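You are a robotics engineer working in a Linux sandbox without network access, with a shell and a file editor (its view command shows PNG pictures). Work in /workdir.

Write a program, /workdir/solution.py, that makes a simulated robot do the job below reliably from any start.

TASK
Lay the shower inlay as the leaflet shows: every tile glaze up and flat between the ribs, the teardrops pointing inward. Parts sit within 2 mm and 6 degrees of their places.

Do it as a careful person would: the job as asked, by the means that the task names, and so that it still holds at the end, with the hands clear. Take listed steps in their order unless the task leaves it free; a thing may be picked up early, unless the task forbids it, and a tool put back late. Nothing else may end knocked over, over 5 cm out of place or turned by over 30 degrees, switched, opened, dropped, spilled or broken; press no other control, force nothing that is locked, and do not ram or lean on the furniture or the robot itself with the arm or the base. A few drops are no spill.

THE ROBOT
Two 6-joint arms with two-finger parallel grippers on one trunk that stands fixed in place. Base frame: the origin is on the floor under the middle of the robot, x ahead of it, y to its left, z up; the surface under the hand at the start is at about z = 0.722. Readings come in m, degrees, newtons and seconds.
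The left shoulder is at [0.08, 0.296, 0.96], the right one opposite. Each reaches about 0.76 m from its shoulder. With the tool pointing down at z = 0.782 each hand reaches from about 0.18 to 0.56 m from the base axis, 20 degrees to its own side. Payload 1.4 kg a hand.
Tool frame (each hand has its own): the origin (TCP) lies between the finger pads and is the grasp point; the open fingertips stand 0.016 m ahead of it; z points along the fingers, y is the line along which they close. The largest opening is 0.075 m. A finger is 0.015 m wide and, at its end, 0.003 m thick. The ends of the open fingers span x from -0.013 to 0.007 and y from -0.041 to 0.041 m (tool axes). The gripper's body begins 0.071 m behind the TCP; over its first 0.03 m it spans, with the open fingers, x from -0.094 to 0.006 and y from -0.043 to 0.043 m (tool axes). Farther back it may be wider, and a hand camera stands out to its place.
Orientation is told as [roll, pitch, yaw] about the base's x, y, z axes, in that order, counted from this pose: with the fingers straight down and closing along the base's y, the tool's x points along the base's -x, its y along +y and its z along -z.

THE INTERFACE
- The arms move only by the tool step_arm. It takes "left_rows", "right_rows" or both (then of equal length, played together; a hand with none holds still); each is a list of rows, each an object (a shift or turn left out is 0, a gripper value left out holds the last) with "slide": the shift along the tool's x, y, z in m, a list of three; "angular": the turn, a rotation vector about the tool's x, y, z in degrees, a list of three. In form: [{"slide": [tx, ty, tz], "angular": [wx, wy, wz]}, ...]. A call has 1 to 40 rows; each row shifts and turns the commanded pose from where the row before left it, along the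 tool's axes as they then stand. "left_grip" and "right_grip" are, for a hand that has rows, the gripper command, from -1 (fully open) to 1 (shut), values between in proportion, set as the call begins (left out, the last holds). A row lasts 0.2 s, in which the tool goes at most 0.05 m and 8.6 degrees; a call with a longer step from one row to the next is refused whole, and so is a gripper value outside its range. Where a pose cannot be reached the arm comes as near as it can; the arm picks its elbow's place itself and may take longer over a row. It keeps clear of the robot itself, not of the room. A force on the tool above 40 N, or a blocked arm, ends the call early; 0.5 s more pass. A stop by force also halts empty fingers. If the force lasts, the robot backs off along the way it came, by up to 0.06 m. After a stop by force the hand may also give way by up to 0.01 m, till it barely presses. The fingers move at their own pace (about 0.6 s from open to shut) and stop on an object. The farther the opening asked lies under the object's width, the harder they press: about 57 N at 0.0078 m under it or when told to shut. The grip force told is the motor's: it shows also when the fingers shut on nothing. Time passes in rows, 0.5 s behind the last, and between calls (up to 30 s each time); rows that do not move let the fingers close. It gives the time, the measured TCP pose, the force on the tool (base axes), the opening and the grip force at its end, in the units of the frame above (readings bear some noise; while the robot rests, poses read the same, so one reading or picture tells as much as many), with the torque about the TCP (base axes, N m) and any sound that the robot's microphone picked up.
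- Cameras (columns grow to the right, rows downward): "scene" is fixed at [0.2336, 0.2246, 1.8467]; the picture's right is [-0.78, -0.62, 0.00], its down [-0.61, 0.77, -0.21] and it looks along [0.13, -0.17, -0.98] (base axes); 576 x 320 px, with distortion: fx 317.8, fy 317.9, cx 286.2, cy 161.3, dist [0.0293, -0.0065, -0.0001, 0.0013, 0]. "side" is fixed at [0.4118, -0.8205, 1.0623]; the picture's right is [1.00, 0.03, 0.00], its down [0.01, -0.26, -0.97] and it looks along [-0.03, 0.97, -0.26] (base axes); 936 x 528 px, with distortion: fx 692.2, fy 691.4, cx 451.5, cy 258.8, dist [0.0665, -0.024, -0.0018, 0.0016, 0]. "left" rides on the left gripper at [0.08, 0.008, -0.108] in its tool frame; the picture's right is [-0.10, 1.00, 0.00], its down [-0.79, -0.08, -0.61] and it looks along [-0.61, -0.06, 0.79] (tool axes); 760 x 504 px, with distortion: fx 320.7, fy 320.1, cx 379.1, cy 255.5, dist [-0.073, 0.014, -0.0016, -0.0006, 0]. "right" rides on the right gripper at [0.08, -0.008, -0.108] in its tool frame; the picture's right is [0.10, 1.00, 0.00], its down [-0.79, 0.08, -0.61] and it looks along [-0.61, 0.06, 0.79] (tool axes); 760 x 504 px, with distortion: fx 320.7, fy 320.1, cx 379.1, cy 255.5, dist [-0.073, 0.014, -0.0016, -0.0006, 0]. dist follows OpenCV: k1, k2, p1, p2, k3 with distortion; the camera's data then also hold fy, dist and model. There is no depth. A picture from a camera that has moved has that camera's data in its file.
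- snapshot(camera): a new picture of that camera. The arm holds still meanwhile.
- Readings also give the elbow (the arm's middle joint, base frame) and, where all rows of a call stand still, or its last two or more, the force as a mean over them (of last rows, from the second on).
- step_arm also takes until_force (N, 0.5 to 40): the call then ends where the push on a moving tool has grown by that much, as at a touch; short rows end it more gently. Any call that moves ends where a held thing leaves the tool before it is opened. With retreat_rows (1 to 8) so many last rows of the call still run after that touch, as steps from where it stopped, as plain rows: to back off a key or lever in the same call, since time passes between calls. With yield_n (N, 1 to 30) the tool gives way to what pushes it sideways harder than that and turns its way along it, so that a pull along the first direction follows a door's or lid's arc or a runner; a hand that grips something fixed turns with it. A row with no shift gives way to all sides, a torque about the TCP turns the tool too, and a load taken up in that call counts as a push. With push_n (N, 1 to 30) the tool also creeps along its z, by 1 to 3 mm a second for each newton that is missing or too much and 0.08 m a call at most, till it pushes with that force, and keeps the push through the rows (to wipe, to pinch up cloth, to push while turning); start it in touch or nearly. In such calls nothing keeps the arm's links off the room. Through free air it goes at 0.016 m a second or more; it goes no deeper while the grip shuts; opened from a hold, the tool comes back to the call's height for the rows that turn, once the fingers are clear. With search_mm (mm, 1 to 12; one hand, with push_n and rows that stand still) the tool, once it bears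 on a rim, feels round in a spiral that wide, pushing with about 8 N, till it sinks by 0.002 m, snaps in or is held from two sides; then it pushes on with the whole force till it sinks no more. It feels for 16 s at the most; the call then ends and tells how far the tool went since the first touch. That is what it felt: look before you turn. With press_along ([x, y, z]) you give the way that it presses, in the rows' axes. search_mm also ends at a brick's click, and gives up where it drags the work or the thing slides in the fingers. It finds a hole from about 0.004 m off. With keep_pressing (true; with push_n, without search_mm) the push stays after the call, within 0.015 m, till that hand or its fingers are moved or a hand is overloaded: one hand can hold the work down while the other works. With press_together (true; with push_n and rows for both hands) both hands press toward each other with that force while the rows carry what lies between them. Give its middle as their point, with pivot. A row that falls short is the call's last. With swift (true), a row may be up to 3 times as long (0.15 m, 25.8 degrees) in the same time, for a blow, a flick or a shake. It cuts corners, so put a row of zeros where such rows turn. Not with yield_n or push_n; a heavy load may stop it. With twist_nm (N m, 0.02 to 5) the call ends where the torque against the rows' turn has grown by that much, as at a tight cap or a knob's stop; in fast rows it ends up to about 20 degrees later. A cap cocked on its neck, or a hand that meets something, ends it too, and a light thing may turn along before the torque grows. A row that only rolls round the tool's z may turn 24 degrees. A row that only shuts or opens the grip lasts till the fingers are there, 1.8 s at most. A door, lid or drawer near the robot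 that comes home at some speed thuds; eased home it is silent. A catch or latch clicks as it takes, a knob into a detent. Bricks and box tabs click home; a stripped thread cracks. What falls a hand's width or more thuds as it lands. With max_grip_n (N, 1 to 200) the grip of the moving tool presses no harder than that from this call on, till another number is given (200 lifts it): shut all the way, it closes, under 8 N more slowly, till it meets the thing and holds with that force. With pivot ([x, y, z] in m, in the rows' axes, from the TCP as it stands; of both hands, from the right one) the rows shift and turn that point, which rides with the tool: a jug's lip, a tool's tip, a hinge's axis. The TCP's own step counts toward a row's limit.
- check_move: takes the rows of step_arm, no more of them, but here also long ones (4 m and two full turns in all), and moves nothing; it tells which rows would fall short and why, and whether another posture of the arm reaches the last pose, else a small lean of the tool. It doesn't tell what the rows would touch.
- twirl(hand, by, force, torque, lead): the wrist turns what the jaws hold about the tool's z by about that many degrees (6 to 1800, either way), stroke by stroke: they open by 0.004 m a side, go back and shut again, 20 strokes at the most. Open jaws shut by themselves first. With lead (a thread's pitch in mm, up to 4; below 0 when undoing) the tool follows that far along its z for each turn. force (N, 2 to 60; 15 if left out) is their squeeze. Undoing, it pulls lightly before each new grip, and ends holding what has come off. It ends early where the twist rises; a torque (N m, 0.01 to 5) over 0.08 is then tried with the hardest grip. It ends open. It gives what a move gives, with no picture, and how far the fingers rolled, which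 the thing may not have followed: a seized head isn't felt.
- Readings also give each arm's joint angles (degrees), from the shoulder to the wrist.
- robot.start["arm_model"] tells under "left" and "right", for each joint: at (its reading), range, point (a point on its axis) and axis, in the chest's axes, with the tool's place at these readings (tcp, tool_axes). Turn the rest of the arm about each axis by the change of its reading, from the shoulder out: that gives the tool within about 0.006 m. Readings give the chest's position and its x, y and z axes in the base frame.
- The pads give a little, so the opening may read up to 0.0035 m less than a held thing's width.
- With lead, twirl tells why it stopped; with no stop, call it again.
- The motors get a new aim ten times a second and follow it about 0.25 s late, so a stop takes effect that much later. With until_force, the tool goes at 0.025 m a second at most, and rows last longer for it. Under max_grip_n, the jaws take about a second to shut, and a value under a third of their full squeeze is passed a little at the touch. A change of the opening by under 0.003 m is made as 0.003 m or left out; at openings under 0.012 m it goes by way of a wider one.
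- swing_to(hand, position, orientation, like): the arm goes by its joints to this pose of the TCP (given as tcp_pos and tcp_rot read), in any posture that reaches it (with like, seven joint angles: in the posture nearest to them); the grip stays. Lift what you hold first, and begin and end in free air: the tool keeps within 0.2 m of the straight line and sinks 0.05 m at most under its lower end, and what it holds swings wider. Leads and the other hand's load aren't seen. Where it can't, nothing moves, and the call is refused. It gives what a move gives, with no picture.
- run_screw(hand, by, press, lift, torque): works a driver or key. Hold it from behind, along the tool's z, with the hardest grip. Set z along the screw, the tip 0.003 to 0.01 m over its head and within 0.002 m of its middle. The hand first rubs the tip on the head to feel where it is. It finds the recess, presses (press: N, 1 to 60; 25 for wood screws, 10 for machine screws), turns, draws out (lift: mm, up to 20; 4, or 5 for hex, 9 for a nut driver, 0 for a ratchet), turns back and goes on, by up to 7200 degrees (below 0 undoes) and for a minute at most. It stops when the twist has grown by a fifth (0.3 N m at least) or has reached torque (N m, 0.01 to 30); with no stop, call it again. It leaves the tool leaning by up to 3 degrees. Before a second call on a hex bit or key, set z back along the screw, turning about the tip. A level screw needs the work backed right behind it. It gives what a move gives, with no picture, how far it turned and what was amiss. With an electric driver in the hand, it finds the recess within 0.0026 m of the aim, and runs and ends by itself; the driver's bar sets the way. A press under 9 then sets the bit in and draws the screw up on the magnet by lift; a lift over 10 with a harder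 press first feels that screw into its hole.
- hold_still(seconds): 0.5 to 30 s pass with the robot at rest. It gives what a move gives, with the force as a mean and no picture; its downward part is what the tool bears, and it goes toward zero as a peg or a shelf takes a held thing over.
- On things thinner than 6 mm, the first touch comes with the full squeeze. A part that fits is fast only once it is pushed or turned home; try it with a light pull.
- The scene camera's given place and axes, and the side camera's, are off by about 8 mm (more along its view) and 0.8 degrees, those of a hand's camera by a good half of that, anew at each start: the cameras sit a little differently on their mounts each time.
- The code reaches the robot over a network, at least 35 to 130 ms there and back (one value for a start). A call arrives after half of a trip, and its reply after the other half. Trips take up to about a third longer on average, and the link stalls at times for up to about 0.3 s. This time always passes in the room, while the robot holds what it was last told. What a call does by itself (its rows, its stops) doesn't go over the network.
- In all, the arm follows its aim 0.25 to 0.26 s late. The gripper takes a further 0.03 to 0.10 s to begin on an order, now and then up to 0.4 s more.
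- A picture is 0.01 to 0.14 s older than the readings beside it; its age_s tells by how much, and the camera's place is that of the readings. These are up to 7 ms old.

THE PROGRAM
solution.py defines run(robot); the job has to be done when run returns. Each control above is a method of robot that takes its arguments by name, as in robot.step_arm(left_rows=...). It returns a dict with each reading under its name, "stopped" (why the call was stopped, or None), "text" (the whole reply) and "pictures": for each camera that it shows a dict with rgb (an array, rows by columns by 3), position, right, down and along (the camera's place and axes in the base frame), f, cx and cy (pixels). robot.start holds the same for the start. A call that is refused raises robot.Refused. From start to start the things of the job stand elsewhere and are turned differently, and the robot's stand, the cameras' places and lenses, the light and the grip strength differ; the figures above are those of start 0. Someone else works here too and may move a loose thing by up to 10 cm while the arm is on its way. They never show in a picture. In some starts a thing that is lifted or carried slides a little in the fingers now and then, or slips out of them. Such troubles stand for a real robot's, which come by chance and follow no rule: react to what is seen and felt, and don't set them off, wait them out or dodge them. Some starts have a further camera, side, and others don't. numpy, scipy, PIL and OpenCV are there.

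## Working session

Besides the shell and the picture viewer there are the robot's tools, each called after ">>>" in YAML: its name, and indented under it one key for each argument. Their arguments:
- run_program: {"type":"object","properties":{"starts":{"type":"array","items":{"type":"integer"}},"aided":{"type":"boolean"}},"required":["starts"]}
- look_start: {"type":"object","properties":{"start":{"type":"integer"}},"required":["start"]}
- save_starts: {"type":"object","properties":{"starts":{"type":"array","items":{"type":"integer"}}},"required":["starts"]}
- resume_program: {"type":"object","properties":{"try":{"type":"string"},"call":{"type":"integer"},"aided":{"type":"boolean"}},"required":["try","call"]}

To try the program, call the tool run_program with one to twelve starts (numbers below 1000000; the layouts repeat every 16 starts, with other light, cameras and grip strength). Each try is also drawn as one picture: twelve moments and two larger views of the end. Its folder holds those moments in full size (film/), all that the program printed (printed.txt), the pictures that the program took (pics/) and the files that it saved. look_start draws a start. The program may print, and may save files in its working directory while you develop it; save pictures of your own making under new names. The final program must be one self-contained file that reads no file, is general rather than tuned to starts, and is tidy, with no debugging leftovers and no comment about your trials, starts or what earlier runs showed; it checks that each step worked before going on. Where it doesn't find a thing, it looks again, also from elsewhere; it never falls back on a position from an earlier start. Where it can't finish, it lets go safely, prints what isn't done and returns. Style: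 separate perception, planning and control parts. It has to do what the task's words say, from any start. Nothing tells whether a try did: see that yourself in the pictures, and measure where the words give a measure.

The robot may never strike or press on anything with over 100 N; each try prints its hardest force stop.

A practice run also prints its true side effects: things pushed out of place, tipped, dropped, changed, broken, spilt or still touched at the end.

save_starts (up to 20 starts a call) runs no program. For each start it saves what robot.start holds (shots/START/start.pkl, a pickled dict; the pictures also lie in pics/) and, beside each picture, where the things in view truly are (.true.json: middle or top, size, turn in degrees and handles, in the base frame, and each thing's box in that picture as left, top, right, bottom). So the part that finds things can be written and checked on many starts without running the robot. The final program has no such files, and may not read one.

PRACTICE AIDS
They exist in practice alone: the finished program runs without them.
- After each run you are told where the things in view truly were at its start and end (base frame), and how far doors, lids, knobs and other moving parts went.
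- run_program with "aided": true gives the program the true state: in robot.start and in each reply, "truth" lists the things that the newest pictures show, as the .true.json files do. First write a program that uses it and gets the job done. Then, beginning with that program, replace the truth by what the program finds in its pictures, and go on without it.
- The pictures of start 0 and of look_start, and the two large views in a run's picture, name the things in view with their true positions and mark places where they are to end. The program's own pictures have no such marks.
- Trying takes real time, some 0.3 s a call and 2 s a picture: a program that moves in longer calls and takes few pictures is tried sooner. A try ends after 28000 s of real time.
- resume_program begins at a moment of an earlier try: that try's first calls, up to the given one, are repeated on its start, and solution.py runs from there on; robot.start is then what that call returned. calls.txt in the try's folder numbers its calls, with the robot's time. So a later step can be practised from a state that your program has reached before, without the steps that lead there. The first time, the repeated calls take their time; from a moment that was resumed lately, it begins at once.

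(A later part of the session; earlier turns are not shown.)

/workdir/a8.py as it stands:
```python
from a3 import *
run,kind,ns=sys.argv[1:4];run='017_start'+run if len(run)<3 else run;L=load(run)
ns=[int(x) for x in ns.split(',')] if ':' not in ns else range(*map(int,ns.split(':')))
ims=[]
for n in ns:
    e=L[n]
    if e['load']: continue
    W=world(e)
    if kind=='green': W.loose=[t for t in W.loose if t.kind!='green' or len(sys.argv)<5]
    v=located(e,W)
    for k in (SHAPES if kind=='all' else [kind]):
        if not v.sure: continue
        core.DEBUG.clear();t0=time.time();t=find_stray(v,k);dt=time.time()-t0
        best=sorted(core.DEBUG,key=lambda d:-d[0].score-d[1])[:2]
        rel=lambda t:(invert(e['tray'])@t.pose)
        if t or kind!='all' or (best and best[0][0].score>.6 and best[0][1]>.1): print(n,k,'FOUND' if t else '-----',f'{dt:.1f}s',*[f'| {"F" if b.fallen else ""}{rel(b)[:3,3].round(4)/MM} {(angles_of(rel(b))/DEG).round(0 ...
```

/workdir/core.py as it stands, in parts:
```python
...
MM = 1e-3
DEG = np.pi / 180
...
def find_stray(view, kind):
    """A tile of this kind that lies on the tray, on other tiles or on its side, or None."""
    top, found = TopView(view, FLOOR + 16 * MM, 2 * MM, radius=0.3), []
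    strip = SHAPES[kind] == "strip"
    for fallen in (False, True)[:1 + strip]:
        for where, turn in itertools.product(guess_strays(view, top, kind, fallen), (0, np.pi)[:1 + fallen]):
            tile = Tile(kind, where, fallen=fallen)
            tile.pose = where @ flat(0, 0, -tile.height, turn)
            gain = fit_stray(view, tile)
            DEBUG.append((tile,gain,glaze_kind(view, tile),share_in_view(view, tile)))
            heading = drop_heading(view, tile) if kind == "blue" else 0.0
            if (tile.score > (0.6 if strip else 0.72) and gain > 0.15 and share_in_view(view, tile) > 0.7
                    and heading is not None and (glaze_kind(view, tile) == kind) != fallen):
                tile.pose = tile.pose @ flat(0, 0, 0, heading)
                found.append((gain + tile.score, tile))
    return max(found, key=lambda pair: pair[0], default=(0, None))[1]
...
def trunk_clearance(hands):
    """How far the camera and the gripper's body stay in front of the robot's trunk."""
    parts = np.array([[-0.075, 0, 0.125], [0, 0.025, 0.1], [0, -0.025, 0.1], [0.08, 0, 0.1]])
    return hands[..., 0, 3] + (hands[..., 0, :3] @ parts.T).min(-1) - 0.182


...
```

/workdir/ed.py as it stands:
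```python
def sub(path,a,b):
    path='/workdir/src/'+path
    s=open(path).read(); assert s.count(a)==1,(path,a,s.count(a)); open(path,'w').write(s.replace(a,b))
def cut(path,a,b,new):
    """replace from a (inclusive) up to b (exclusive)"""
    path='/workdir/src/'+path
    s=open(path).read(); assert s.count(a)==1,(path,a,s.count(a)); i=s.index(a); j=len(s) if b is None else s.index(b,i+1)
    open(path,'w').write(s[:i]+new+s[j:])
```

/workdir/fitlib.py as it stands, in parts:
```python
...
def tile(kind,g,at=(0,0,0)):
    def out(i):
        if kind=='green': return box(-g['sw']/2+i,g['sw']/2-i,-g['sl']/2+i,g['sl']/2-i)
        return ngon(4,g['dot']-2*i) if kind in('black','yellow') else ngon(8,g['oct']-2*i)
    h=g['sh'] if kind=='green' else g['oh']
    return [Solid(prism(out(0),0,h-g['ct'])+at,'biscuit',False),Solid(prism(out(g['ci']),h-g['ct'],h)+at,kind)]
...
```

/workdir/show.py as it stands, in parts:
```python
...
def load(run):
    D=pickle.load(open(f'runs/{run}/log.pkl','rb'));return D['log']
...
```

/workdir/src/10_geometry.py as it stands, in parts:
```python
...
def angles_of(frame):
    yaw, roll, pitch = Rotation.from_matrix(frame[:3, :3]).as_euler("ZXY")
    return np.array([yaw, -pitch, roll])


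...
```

```bash
cd /workdir && python - <<'E'
from ed import *
sub('42_strays.py','(tile.score > (0.6 if strip else 0.72) and gain','(tile.score > (0.8 if strip else 0.72) and gain')
E
python build.py; mkdir -p tmp/fp && cp core.py show.py a3.py a8.py tmp/fp/ && cd tmp/fp && ln -sfn ../../runs runs && (nohup sh -c 'python a8.py 3 all 0:300:3 > fp3.txt 2>&1; python a8.py 11 all 1:320:3 > fp11.txt 2>&1' >/dev/null 2>&1 &); cd /workdir; sed -n 470,500p runs/017_start9/log.txt | cut -c1-330; grep -n "aside\|did not come" runs/017_start9/log.txt | head
```

```text
    adjust [ 0.    0.   -0.06  0.43 -0.3   0.  ] lag [-0.03  0.74  1.94] F [0.1 0.  0. ]
  #208 r sure11 s3 d[-0.01  0.04  0.09 -0.8   0.64 -0.28] z23.2 e35 load 0.85/89 g[ 3.24  0.01 -5.5 ][-44.95   0.03  -0.05] w53.4
    adjust [ 0.   -0.   -0.07  0.49 -0.18  0.  ] lag [-0.52  0.79  1.94] F [ 0.2  0.5 -0.6]
  #209 r sure11 s0 d[ 0.05  0.03 -0.   -0.24  0.13 -0.42] z23.2 e35 load 0.84/88 g[ 3.24  0.01 -5.5 ][-44.95   0.03  -0.05] w53.4
    adjust [-0.   -0.   -0.07  0.48 -0.16  0.  ] lag [-0.11  1.05  1.94] F [-2.  -2.2 -0.9]
  #210 r sure11 s2 d[ 0.09  0.02 -0.02 -0.83  0.46 -0.37] z23.2 e35 load 0.94/89 g[ 3.24  0.01 -5.5 ][-44.95   0.03  -0.05] w53.4
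  steer True z 6.0 err [-0.69  0.17 -0.65] [ 0.09 -0.04  0.09]
  #211 r sure11 s1 d[-0.01  0.04 -0.08  0.28  0.35 -0.67] z57.5 e31
    seat [0.83 0.64 0.72 0.55 0.72 0.4  0.92 0.71 0.55 0.33 0.35] 117.0
  #212 r sure11 s3 d[-0.05 -0.08 -0.31  1.68 -0.36  0.04] z76.8 e27
    seat [0.9  0.75 0.72 0.79 0.64 0.59 0.86 0.88 0.72 0.34 0.32] 92.0
  #213 r sure11 s5 d[-0.12  0.03 -0.08 -0.84  0.8  -1.27] z77.0 e43
    seat [0.98 0.69 0.65 0.64 0.69 0.62 0.97 0.87 0.7  0.29 0.36] 99.0
CHECK blue tile at (-57, 86) mm in the tray 12 filled 211 3
PLAN take blue left 1.30 [209.63 235.76 722.  ] [96.11 -0.    0.  ] grasp [180. -15.   0.] [ 6.2 -0.   5. ] 67.0 blue tile at (-57, -86) mm in the tray 0.1s t 713.1
  #214 l sure11 s3 d[ 0.05 -0.21 -0.02  1.02  1.33  0.05] z50.7 e124 loose 8 missing 
  !! play left None t: 797.8 | left_tcp_pos: [0.2181, 0.2287, 0.7699] | left_tcp_rot: [-3.6, 16.7, -82.9] | left_force: [0.2, 0.1, 0.1] | left_torque: [0.0, 0.01, -0.02] | left_gripper_width: 0.0673 | left_finger_force: 0.1 | left_joint angles: [41.6, 23.7, 0.0, 138.2, 33.1, 98.2, -39.7] | left_elbow: [0.154, 0.216, 1.2019] | le
  #215 l sure11 s4 d[ 0.12 -0.07 -0.32  0.24  0.15 -0.  ] z31.1 e124
  !! play left None t: 798.9 | left_tcp_pos: [0.2178, 0.2286, 0.7687] | left_tcp_rot: [-3.6, 16.7, -82.9] | left_force: [-0.5, 0.3, 0.3] | left_torque: [0.02, -0.01, 0.02] | left_gripper_width: 0.0673 | left_finger_force: 0.0 | left_joint angles: [41.6, 23.9, 0.0, 138.3, 32.9, 98.2, -39.7] | left_elbow: [0.1549, 0.2159, 1.2009] 
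    adjust [ -0.11   0.42  -0.59  -2.95  -3.34 -26.08] lag [0. 0. 0.] F [-0.5  0.3  0.3]
  #216 l sure11 s1 d[ 0.08 -0.06 -0.05  0.55  0.27  0.33] z30.1 e124
  !! play left None t: 799.8 | left_tcp_pos: [0.2178, 0.2286, 0.7687] | left_tcp_rot: [-3.6, 16.7, -82.9] | left_force: [-0.3, -1.0, 1.6] | left_torque: [0.03, -0.02, -0.01] | left_gripper_width: 0.0673 | left_finger_force: 0.0 | left_joint angles: [41.6, 23.9, 0.0, 138.3, 32.9, 98.2, -39.7] | left_elbow: [0.1549, 0.2159, 1.2009
    adjust [ -0.07   0.44  -0.58  -3.14  -3.17 -25.06] lag [0. 0. 0.] F [-0.3 -1.   1.6]
  #217 l sure11 s0 d[ 0.09 -0.06 -0.02  0.45  0.42  0.28] z30.0 e125
  !! play left None t: 800.7 | left_tcp_pos: [0.2178, 0.2286, 0.7687] | left_tcp_rot: [-3.6, 16.7, -82.9] | left_force: [0.5, 0.0, 0.4] | left_torque: [-0.02, 0.0, -0.01] | left_gripper_width: 0.0673 | left_finger_force: 0.1 | left_joint angles: [41.6, 23.9, 0.0, 138.3, 32.9, 98.2, -39.7] | left_elbow: [0.1549, 0.2159, 1.2009] |
    adjust [ -0.06   0.43  -0.46  -3.15  -3.18 -25.03] lag [0. 0. 0.] F [0.5 0.  0.4]
  #218 l sure11 s0 d[ 0.1  -0.05 -0.03  0.42  0.48  0.28] z30.0 e125
  !! play left None t: 801.6 | left_tcp_pos: [0.2178, 0.2286, 0.7687] | left_tcp_rot: [-3.6, 16.7, -82.9] | left_force: [-0.6, 0.1, 0.0] | left_torque: [0.02, 0.03, 0.0] | left_gripper_width: 0.0673 | left_finger_force: 0.1 | left_joint angles: [41.6, 23.9, 0.0, 138.3, 32.9, 98.2, -39.7] | left_elbow: [0.1549, 0.2159, 1.2009] | 
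    adjust [ -0.06   0.43  -0.5   -3.1   -3.23 -25.01] lag [0. 0. 0.] F [-0.6  0.1  0. ]
  #219 l sure11 s0 d[ 0.1  -0.04 -0.03  0.44  0.51  0.26] z30.0 e125
  !! play left None t: 802.6 | left_tcp_pos: [0.2177, 0.2287, 0.7686] | left_tcp_rot: [-3.6, 16.7, -82.9] | left_force: [-0.2, -0.2, 0.2] | left_torque: [0.01, 0.02, 0.01] | left_gripper_width: 0.0673 | left_finger_force: 0.1 | left_joint angles: [41.6, 23.9, 0.0, 138.3, 32.9, 98.2, -39.7] | left_elbow: [0.1549, 0.2159, 1.2009] 
82:TROUBLE the tile did not come to its place
127:TROUBLE the tile did not come to its place
157:TROUBLE the tile did not come to its place
193:TROUBLE the tile did not come to its place
200:TROUBLE the tile did not come to its place
207:TROUBLE the tile did not come to its place
```

```bash
cd /workdir && sed -n '486p' runs/017_start9/log.txt | cut -c300-900; sed -n 501,516p runs/017_start9/log.txt | cut -c1-220; echo; sed -n '100,215p' runs/017_start9/log.txt | grep -vE "^  #" | cut -c1-150; cat > z4.py <<'E'
from show import *
L=load('017_start9')
for n in (214,215,216,223):
    e=L[n];print(n,e['side'],e['hand'][:3,3],angles_of(e['hand'])/DEG,'trunk true',trunk_clearance(e['hand'])/MM,'read',trunk_clearance(e['reading'])/MM, e['reading'][:3,3])
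E
python z4.py
```

```text
ow: [0.154, 0.216, 1.2019] | left hand 
    adjust [ -0.06   0.42  -0.58  -3.01  -3.31 -24.97] lag [0. 0. 0.] F [-0.2 -0.2  0.2]
  #220 l sure11 s0 d[ 0.12 -0.04 -0.02  0.51  0.45  0.43] z30.0 e125
TROUBLE the fingers missed the tile
  #221 l sure11 s6 d[-0.02 -0.07 -0.37  0.91 -0.28  0.45] z152.1 e101 loose 8 missing 
PLAN take blue left 1.72 [209.44 235.54 722.  ] [96.58 -0.    0.  ] grasp [180.  -0.   0.] [ 4.3 -0.   5. ] 67.0 blue tile at (-57, -86) mm in the tray 0.1s t 813.3
  #222 l sure11 s3 d[ 0.19 -0.01 -0.07  1.07  1.04 -0.42] z55.8 e131 loose 8 missing 
  #223 l sure11 s0 d[ 0.16  0.01 -0.01  0.41  0.88  0.06] z26.8 e133
  !! play left None t: 823.4 | left_tcp_pos: [0.2183, 0.2265, 0.7653] | left_tcp_rot: [-3.4, 2.4, -74.9] | left_force: [-0.8, -0.4, 0.4] | left_torque: [-0.02, 0.0, 0.0] | left_gripper_width: 0.0666 | left_finger_force: 
    adjust [ -1.01  -0.07  -8.67  -3.42  -1.24 -21.79] lag [0. 0. 0.] F [-0.8 -0.4  0.4]
  #224 l sure11 s0 d[0.15 0.02 0.02 0.33 0.74 0.01] z26.9 e133
  !! play left None t: 824.3 | left_tcp_pos: [0.2183, 0.2265, 0.7653] | left_tcp_rot: [-3.4, 2.4, -74.9] | left_force: [0.1, -0.3, 0.7] | left_torque: [0.04, 0.0, 0.0] | left_gripper_width: 0.0666 | left_finger_force: 0.
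    adjust [ -1.04  -0.1   -8.51  -3.41  -1.31 -21.9 ] lag [0. 0. 0.] F [ 0.1 -0.3  0.7]
  #225 l sure11 s0 d[ 0.13  0.01  0.04  0.3   0.72 -0.  ] z27.0 e133
  !! play left None t: 825.3 | left_tcp_pos: [0.2183, 0.2265, 0.7653] | left_tcp_rot: [-3.4, 2.4, -74.9] | left_force: [-0.5, -0.1, 1.1] | left_torque: [0.01, 0.0, 0.0] | left_gripper_width: 0.0666 | left_finger_force: 0
    adjust [ -1.06  -0.11  -8.4   -3.42  -1.37 -22.  ] lag [0. 0. 0.] F [-0.5 -0.1  1.1]
  #226 l sure11 s0 d[ 0.13  0.    0.03  0.26  0.76 -0.11] z27.0 e133

    seat [0.93 0.72 0.01 0.2  0.01 0.69 0.82 0.07 0.89 0.39 0.32] 260.0
CHECK green tile at (-94, 0) mm in the tray 1 filled 43 2
PLAN take green left 1.00 [538.5  299.37 722.  ] [71.82 -0.    0.  ] grasp [180.  -5.   0.] [51.3 -0.   9.5] 27.2 green tile at (94, 0) mm in the tray
    adjust [  0.24  -0.23   0.01  -2.78  -0.02 -13.3 ] lag [ 2.09 -0.39  0.61] F [-1.6  0.1  1.6]
  took 13.4 42.1 grip [51.14  0.   -4.56] [-180.     -5.06   -0.  ]
    adjust [ -0.    -0.     0.1   -3.26  -0.55 -11.44] lag [ 2.79 -0.06 -0.29] F [-0.8  0.5 -0.4]
  steer True z 13.0 err [ 0.44  0.89 -0.99] [ 0.15  0.18 -0.18]
    adjust [ 0.    0.   -0.11  0.64 -0.28 -5.69] lag [ 3.31 -0.4   3.29] F [-0.5  0.1  2.3]
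    adjust [ 0.    0.   -0.07 -0.08  0.18 -4.24] lag [ 3.85 -0.    3.96] F [-0.4 -1.   2.9]
  steer True z 6.0 err [-0.82 -0.35  1.56] [-0.14  0.53 -0.67]
    adjust [ 0.    0.    0.08  0.22  3.92 -2.  ] lag [ 4.13 -0.9   3.27] F [ 0.7 -1.9  2.1]
    adjust [-4.33  0.37 -0.06  0.07 -2.4  -2.93] lag [3.66 0.64 4.08] F [ 1.  -2.6  4.7]
    adjust [-4.33  0.09 -0.09  0.01 -1.96 -3.81] lag [3.17 1.94 6.06] F [ 1.  -2.5 10.6]
    adjust [-3.08  0.02 -0.16  0.03 -1.86 -4.56] lag [3.04 3.24 9.49] F [ 0.  -2.  15.4]
  steer False z 5.5 err [1.44 0.43 5.61] [0.27 1.04 0.28]
TROUBLE the tile did not come to its place
    adjust [  0.     0.    -0.24  -3.52  -5.35 -10.18] lag [ 4.07 -0.39  2.59] F [1.6 1.7 2.1]
    adjust [ 0.    0.   -0.29 -1.09 -0.17 -0.  ] lag [ 4.92 -0.53  1.69] F [3.1 0.4 1.1]
    adjust [-0.    0.   -0.4  -0.73 -0.32 -0.  ] lag [6.13 0.11 2.01] F [-0.8  3.4  0.6]
    adjust [-0.    0.   -0.18 -1.18 -0.29  0.  ] lag [6.84 0.34 1.61] F [3.1 1.4 1.1]
  steer True z 13.0 err [ 0.51 -1.    0.34] [ 0.29  0.36 -0.47]
    adjust [-0.   -0.   -0.22 -0.83 -0.36 -6.95] lag [ 6.25 -1.99  2.45] F [-1.1  1.5  1.2]
    adjust [ 0.    0.    0.21  0.21  2.22 -0.  ] lag [ 6.64 -3.55  1.23] F [ 0.7 -1.5  1.8]
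  steer True z 6.0 err [-2.26 -0.26 -1.08] [-0.36 -0.5  -0.63]
    adjust [ 0.57  0.44  0.23  0.53  5.38 -0.67] lag [ 7.12 -5.1   1.81] F [-1.4 -0.2  1. ]
    adjust [ 0.53  0.24  0.29  0.46  3.91 -0.63] lag [ 6.96 -7.18  2.45] F [ 0.4 -2.2  3.4]
    adjust [ 0.57  0.17  0.31  0.11  2.25 -0.69] lag [ 6.68 -8.88  2.86] F [-0.3 -1.5  3.9]
    adjust [ 0.52 -0.22  0.3   0.05  1.95 -0.63] lag [  6.55 -10.6    3.39] F [ 1.  -2.6  6.9]
    adjust [0.   0.   0.27 0.07 1.93 0.  ] lag [  6.61 -10.97   3.1 ] F [ 0.8 -4.1  5.8]
  steer True z 5.5 err [-0.8  -0.33 -0.82] [-0.35 -0.42  0.07]
    adjust [ 2.97 -0.07  0.25  0.07  0.31 -6.68] lag [  6.6  -10.53   8.23] F [-3.  -2.6 13.1]
  steer False z 1.5 err [-0.1   0.48  6.27] [ 0.42 -0.28 -0.27]
TROUBLE the tile did not come to its place
    adjust [  0.     0.    -0.33  -2.73  -1.26 -10.93] lag [3.52 0.33 2.68] F [0.1 0.3 2.6]
    adjust [ 0.    0.   -0.1  -1.36 -1.28 -0.  ] lag [4.22 0.67 2.09] F [ 0.9 -0.6  1.6]
    adjust [-0.57  0.19 -0.02 -1.22 -1.25  0.7 ] lag [5.3  1.86 1.58] F [ 2.  -0.8  0.3]
    adjust [-0.49  0.31  0.02 -1.14 -1.25  0.6 ] lag [ 3.44  0.6  -0.36] F [ 1.5 -0.3 -2.1]
    adjust [ 0.   -0.    0.12  1.5   0.8   2.16] lag [ 3.54  0.4  -0.32] F [ 0.   0.2 -0.5]
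    adjust [ 0.   -0.    0.14  0.83  1.2   0.  ] lag [ 3.42 -0.1  -0.52] F [-0.2 -0.3 -1.2]
  steer True z 13.0 err [-1.36  0.91 -0.09] [ 0.15 -0.5   0.25]
    adjust [ 0.   -0.   -0.1   0.67  0.95 -6.63] lag [3.04 0.15 1.32] F [-0.1  0.3 -0.5]
    adjust [ 0.   -0.   -0.2   0.23  0.22 -2.36] lag [ 4.24 -0.53  1.27] F [-2.5  0.9 -0.1]
  steer True z 6.0 err [-0.56 -1.07 -0.29] [-0.1  -0.67  0.53]
    adjust [ 0.68 -0.38  0.09 -0.29  3.73 -0.83] lag [ 4.25 -3.63  0.7 ] F [ 1.2 -1.1  2.7]
    adjust [ 0.96 -0.16  0.08 -0.2   3.21 -1.18] lag [ 4.94 -5.31  1.68] F [ 1.3 -1.7  1.7]
    adjust [ 0.97  0.09  0.07 -0.21  2.86 -1.17] lag [ 5.09 -7.79  2.57] F [ 0.1 -0.9  4.1]
    adjust [ 0.58 -0.09  0.08 -0.23  2.86 -0.71] lag [  5.25 -10.42   3.08] F [ 1.9 -3.5  5.9]
    adjust [-0.   -0.    0.05 -0.23  2.86  0.  ] lag [  5.63 -12.38   2.98] F [-0.5 -4.   5.1]
    adjust [ 0.52  0.19  0.05 -0.29  2.42 -0.64] lag [  6.   -12.16   3.34] F [-1.9 -2.3  4. ]
  steer True z 5.5 err [-0.15 -0.86 -0.73] [-0.08 -0.29 -0.21]
    adjust [ 2.85  0.12  0.06 -0.53 -0.13 -6.59] lag [  6.19 -11.75   8.59] F [-0.7 -4.1 14.2]
  steer False z 1.5 err [ 0.13 -0.52  6.69] [ 0.16  0.04 -0.21]
TROUBLE the tile did not come to its place
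    adjust [-0.    0.   -0.32 -2.65 -0.86 -9.05] lag [ 4.41 -2.01  4.46] F [1.3 0.4 6.8]
    adjust [-0.   -0.   -0.09 -2.76  0.22 -4.31] lag [ 7.09 -2.1   7.87] F [ 2.1 -0.9 12.7]
  steer False z -10.9 err [-0.26 -2.93  4.57] [ 0.14 -0.64 -0.59]
TROUBLE the tile did not come to its place
    adjust [ 0.    0.   -0.2  -2.6   0.87 -9.42] lag [ 4.66 -1.88  4.07] F [-1.4  0.6  4.7]
    adjust [-0.   -0.   -0.2  -1.91  1.08 -4.15] lag [ 6.02 -2.26  7.22] F [ 1.9 -1.6 11.9]
  steer False z -10.9 err [-1.58 -2.07  4.41] [ 0.29 -0.07 -0.61]
TROUBLE the tile did not come to its place
  !! play left stopped in row 5 (left hand): the force on the tool changed by as much as was asked; the commanded pose now lies on the row's line, as 
    adjust [  0.     0.     0.     0.     0.   -18.55] lag [0. 0. 0.] F [ 1.6 -1.   1.8]
PLAN take green left 0.77 [505.04 139.38 722.  ] [90.29 -0.    0.  ] grasp [180.  -5.   0.] [51.3 -0.   9.5] 27.2 green tile at (94, 0) mm in the tray
    adjust [ -0.01   0.15  -0.32  -1.17  -0.53 -12.76] lag [ 1.26 -0.58 -0.39] F [1.4 0.6 0.5]
214 left [0.21 0.24 0.77] [-82.87 -15.02   0.45] trunk true 6.559681390931354 read 18.662470200602716 [0.22 0.24 0.78]
215 left [0.21 0.24 0.75] [-82.78 -15.06   0.43] trunk true 6.993035405494258 read 19.02318718569729 [0.22 0.24 0.76]
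216 left [0.21 0.24 0.75] [-82.8  -15.02   0.44] trunk true 7.111221874851747 read 19.15153185605009 [0.22 0.24 0.76]
223 left [0.21 0.24 0.75] [-75.18  -1.01   0.11] trunk true 6.54344355176567 read 17.018347155641656 [0.22 0.23 0.75]
```

```bash
cd /workdir; wc -l src/*.py; cat src/00_head.py src/10_geometry.py src/20_models.py
```

```text
    62 src/00_head.py
   112 src/10_geometry.py
   164 src/20_models.py
   331 src/30_vision.py
   220 src/40_detect.py
   178 src/42_strays.py
   229 src/45_world.py
   167 src/50_kinematics.py
    97 src/60_paths.py
   398 src/65_plans.py
   102 src/70_hand.py
   141 src/80_skills.py
   131 src/90_job.py
  2332 total
"""Lay the shower inlay: two strips, twelve octagons and six dots into a ribbed tray.

Perception fits solid models of the fingers, the tray and the tiles to the edges in the
hand cameras' pictures. Planning picks the arm, the grasp and the way. Control steers the
fingertips by what the camera sees, and the job checks every step in a new picture.

Lengths are in metres and angles in radians. A hand's frame has its origin between the
fingertips, x away from its camera, y along the closing line and z up along the fingers.
"""
import itertools
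from collections import Counter

import cv2
import numpy as np
from scipy.optimize import linear_sum_assignment
from scipy.spatial import ConvexHull
from scipy.spatial.transform import Rotation

MM = 1e-3
DEG = np.pi / 180

TABLE = 0.722
BOARD = 12.4 * MM
FLOOR = TABLE + BOARD
PITCH = 57 * MM
RIDGE = 4.15 * MM
RIM = 9.45 * MM
INNER = np.array([101.8, 113.2]) * MM
OUTER = np.array([105.8, 117.6]) * MM
CHANNEL = 94.1 * MM

SIZES = {
    "octagon": np.array([54.0, 54.0, 10.0]) * MM,
    "dot": np.array([20.8, 20.8, 10.0]) * MM,
    "strip": np.array([225.0, 14.2, 16.0]) * MM,
}
SHAPES = {"green": "strip", "red": "octagon", "white": "octagon", "blue": "octagon",
          "black": "dot", "yellow": "dot"}
# How far down a tile's side its glaze stands out from the body.
GLAZE_BAND = {"green": 1.7 * MM, "red": 1.55 * MM, "white": 0.2 * MM, "blue": 1.7 * MM,
              "black": 1.9 * MM, "yellow": 0.6 * MM}
SYMMETRY = {"octagon": 8, "dot": 4, "strip": 2}
COLOURS = {
    "wood": (165, 140, 100), "board": (150, 145, 135), "rib": (165, 80, 40),
    "brass": (140, 110, 30), "biscuit": (125, 105, 88), "border": (45, 45, 45),
    "bare": (190, 168, 148), "band": (60, 105, 80),
    "green": (60, 110, 80), "red": (170, 62, 48), "white": (205, 200, 185),
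    "blue": (42, 72, 125), "black": (45, 43, 40), "yellow": (205, 160, 45),
}
MATERIALS = list(COLOURS)

# The outline of one finger as the hand's camera sees it, with the pad at y = 0.
FINGER = np.array([[49.45, 1.76, 45.7], [13.14, -0.34, 5.1], [0.28, 0.19, 0.0],
                   [-1.21, 2.65, 0.7], [-1.37, 7.55, 28.85], [-1.52, 22.82, 65.6],
                   [-3.37, 24.27, 74.1]]) * MM
WIDEST = 75 * MM


class Trouble(Exception):
    """A step did not work; the job looks again and tries anew."""


# ======================================================================================
# Geometry
# ======================================================================================

def pose(rotation=np.eye(3), position=(0, 0, 0)):
    rotation, position = np.asarray(rotation), np.asarray(position)
    frame = np.zeros(np.broadcast_shapes(rotation.shape[:-2], position.shape[:-1]) + (4, 4))
    frame[..., :3, :3], frame[..., :3, 3], frame[..., 3, 3] = rotation, position, 1
    return frame


def shift(x=0.0, y=0.0, z=0.0):
    return pose(position=(x, y, z))


def invert(frame):
    return np.linalg.inv(frame)


def apply(frame, points):
    return np.asarray(points) @ frame[:3, :3].T + frame[:3, 3]


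def attitude(yaw, lean=0.0, roll=0.0):
    """Lean swings the fingertips away from the camera, roll swings them sideways."""
    angles = np.stack(np.broadcast_arrays(yaw, roll, np.negative(lean)), -1)
    turns = Rotation.from_euler("ZXY", angles.reshape(-1, 3)).as_matrix()
    return turns.reshape(angles.shape + (3,))


def angles_of(frame):
    yaw, roll, pitch = Rotation.from_matrix(frame[:3, :3]).as_euler("ZXY")
    return np.array([yaw, -pitch, roll])


def flat(x, y, z, yaw):
    return pose(attitude(yaw), (x, y, z))


def tilt_of(frame):
    return np.arccos(np.clip(frame[2, 2], -1, 1))


def wrap(angle, period=2 * np.pi):
    return (angle + period / 2) % period - period / 2


def displace(frame, twist):
    """Turn a frame about its own origin and shift it, both in the outer axes."""
    turn = Rotation.from_rotvec(twist[:3]).as_matrix()
    return pose(turn @ frame[:3, :3], frame[:3, 3] + twist[3:6])


def twist_between(start, end):
    turn = Rotation.from_matrix(end[:3, :3] @ start[:3, :3].T).as_rotvec()
    return np.r_[turn, end[:3, 3] - start[:3, 3]]


def norm(vectors):
    return np.linalg.norm(vectors, axis=-1)


def unit(vectors):
    return vectors / np.maximum(norm(vectors), 1e-12)[..., None]


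def rectangle(x0, x1, y0, y1):
    return np.array([[x0, y0], [x1, y0], [x1, y1], [x0, y1]])


def octagon(flats):
    angle = (np.arange(8) + 0.5) * 45 * DEG
    return np.c_[np.cos(angle), np.sin(angle)] * flats / 2 / np.cos(22.5 * DEG)


def prism(polygon, bottom, top):
    return np.array([[x, y, z] for z in (bottom, top) for x, y in polygon])


def carry_outline(frame, outline):
    return outline @ frame[:2, :2].T + frame[:2, 3]


def outward_normals(outline):
    normals = unit(np.roll(outline, -1, axis=0) - outline) @ [[0, -1], [1, 0]]
    return normals * np.sign(normals[0] @ (outline[0] - outline.mean(0)))


def depth_inside(outline, points):
    """How far points lie inside an outline; outside it the figure is below zero."""
    normals = outward_normals(outline)
    return ((outline * normals).sum(1) - points @ normals.T).min(-1)


def gap_between(one, other):
    """How far apart two outlines are, roughly; below zero they overlap."""
    gaps = []
    for first, second in ((one, other), (other, one)):
        normals = outward_normals(first)
        gaps.append(((second @ normals.T).min(0) - (first * normals).sum(1)).max())
    return max(gaps)


def raised(where, height):
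    return shift(z=height) @ where


def about(point, change):
    """The change of pose, made about this point instead of the origin."""
    return shift(*point) @ change @ shift(*np.negative(point))


# ======================================================================================
# Perception: models of the things
# ======================================================================================

class Solid:
    """A convex piece of one material."""

    def __init__(self, corners, material, tracked=True):
        self.corners = np.asarray(corners, float)
        self.material = MATERIALS.index(material)
        hull = ConvexHull(self.corners)
        alike = np.abs(hull.equations[:, None] - hull.equations).max(-1) < 1e-6
        first, face = np.unique(alike.argmax(1), return_inverse=True)
        self.planes = hull.equations[first]
        self.edges = [(*self.corners[np.delete(triangle, k)],
                       self.planes[face[i], :3], self.planes[face[j], :3])
                      for i, triangle in enumerate(hull.simplices)
                      for k, j in enumerate(hull.neighbors[i]) if tracked and face[i] < face[j]]


class Model:
    """Solids in one frame, with points spread along their edges."""

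    SPACING = 1.25 * MM

    def __init__(self, solids):
        self.solids = solids
        rows = []
        for index, solid in enumerate(solids):
            for start, end, left, right in solid.edges:
                length = norm(end - start)
                count = int(length / self.SPACING)
                for k in range(count if length > 3 * MM else 0):
                    part = (k + 0.5) / count
                    rows.append([*(start + part * (end - start)), *(end - start) / length,
                                 *left, *right, min(part, 1 - part) * length,
                                 k - count // 2, index, len(rows) - k])
        rows = np.array(rows)
        self.points, self.tangents, self.left, self.right = np.split(rows[:, :12], 4, axis=1)
        self.to_corner = rows[:, 12]
        self.rank, self.solid, self.edge = rows[:, 13:].astype(int).T


def tile_outline(shape, inset=0.0):
    x, y, _ = SIZES[shape] / 2 - inset
    return octagon(2 * x) if shape == "octagon" else rectangle(-x, x, -y, y)


def side_points(shape, count, inset=0.0):
    """So many points along each side of a tile's outline, side by side."""
    corners = tile_outline(shape, inset)
    part = (np.arange(count)[:, None] + 0.5) / count
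    return corners[:, None] + part * (np.roll(corners, 1, axis=0) - corners)[:, None]


def face_grid(shape, step, margin=0.0):
    """Points over a tile's face and a margin round it, and how far inside the outline each lies."""
    x, y, _ = SIZES[shape] / 2 + margin
    points = np.mgrid[-x:x:step, -y:y:step].reshape(2, -1).T
    inside = depth_inside(tile_outline(shape), points)
    return points[inside > -margin], inside[inside > -margin]


def tile_model(kind):
    """The origin is the middle of the underside; a teardrop points along x."""
    shape = SHAPES[kind]
    top = SIZES[shape][2]
    seam = top - GLAZE_BAND[kind]
    return Model([Solid(prism(tile_outline(shape), 0, seam), "biscuit", False),
                  Solid(prism(tile_outline(shape, 0.35 * MM), seam, top), kind)])


def fallen_strip_model():
    """A strip that lies on its side, with its glaze toward y."""
    length, height, width = SIZES["strip"]
    seam = width / 2 - GLAZE_BAND["green"]
    return Model([Solid(prism(rectangle(-length / 2, length / 2, *span), 0, height), material)
                  for span, material in (((-width / 2, seam), "bare"), ((seam, width / 2), "band"))])


def rib(start, end):
    along = unit(np.subtract(end, start))
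    side = np.array([-along[1], along[0]]) * 0.885 * MM
    section = [(-1, 0), (1, 0), (-1, 2.6 * MM), (1, 2.6 * MM), (0, RIDGE)]
    return Solid([[*(point + k * side), z] for point in (start, end) for k, z in section], "rib")


def tray_border():
    """The outlines of the rim's four bars and of the fixed triangles along it."""
    (u, v), (wide, long), leg = INNER, OUTER, 12.8 * MM
    bars, triangles = [], []
    for s in (-1, 1):
        bars += [rectangle(s * u, s * wide, -long, long), rectangle(-u, u, s * v, s * long)]
        a, b = s * (np.array([1.5, 2]) * PITCH - 1.5 * MM)
        triangles += [[(a, y - leg), (a, y + leg), (a - s * leg, y)] for y in (-PITCH, 0, PITCH)]
        triangles += [[(x - leg, b), (x + leg, b), (x, b - s * leg)] for x in (-PITCH / 2, PITCH / 2)]
        triangles += [[(a, t * b), (a, t * (b - s * leg)), (a - s * leg, t * b)] for t in (-1, 1)]
    return bars, list(np.array(triangles))


def tray_model():
    """The origin is the middle of the pockets' floor; y runs along the long side."""
    solids, seen = [], set()
    cell = octagon(PITCH)
    for i, j, k in itertools.product((-1, 0, 1), (-1.5, -0.5, 0.5, 1.5), range(8)):
        start, end = cell[[k - 1, k]] + np.array([i, j]) * PITCH
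        u, v = np.round((start + end) / 2 / PITCH, 2)
        if (u, v) not in seen and abs(u) < 1.5 and abs(v) < 2:
            seen.add((u, v))
            solids.append(rib(start, end))
    solids += [rib(np.array([u, -2]) * PITCH, np.array([u, 2]) * PITCH) for u in (-1.5, 1.5)]
    for bar in BARS:
        crest = np.clip(bar, -INNER - [2 * MM, 1], INNER + [2 * MM, 1])
        solids.append(Solid(prism(crest, 0.6 * MM, RIM), "brass"))
        if (crest != bar).any():
            solids.append(Solid(prism(crest + np.sign(bar) * [2 * MM, 0], 0, RIM), "brass", False))
    solids += [Solid(prism(triangle, 0, RIM), "border", False) for triangle in TRIANGLES]
    return Model(solids + [Solid(prism(TRAY_OUTLINE, -BOARD, 0), "board", False)])


BARS, TRIANGLES = tray_border()
TRAY_OUTLINE = rectangle(-1, 1, -1, 1) * OUTER
TILE_MODELS = {kind: tile_model(kind) for kind in SHAPES}
FALLEN_STRIP = fallen_strip_model()
TRAY_MODEL = tray_model()


class Body:
    """A model at a pose. The spread (turn, shift) says how far a fit may move it."""

    def __init__(self, model, where, spread=None):
        self.model, self.pose, self.spread = model, where, spread
        self.in_hand = False
        self.score, self.seen = 0.0, 0


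class Tile(Body):
    def __init__(self, kind, where, spread=None, fallen=False):
        super().__init__(FALLEN_STRIP if fallen else TILE_MODELS[kind], where, spread)
        self.kind, self.shape, self.fallen = kind, SHAPES[kind], fallen
        self.length, self.width, self.height = SIZES[self.shape][[0, 2, 1] if fallen else [0, 1, 2]]
        self.range = np.inf

    def twin(self, where=None, spread=None):
        return Tile(self.kind, self.pose if where is None else where, spread, self.fallen)

    def on_table(self):
        return self.pose[2, 3] < TABLE + 0.8 * MM

    def top(self):
        return apply(self.pose, prism(tile_outline(self.shape), 0, self.height))[:, 2].max()

    def middle(self):
        return apply(self.pose, (0, 0, self.height / 2))

    def footprint(self):
        return carry_outline(self.pose, tile_outline(self.shape))


def spread(tilt, yaw, across, height):
    """Standard deviations, given in degrees and millimetres."""
    return np.array([tilt * DEG, tilt * DEG, yaw * DEG, across * MM, across * MM, height * MM])
```

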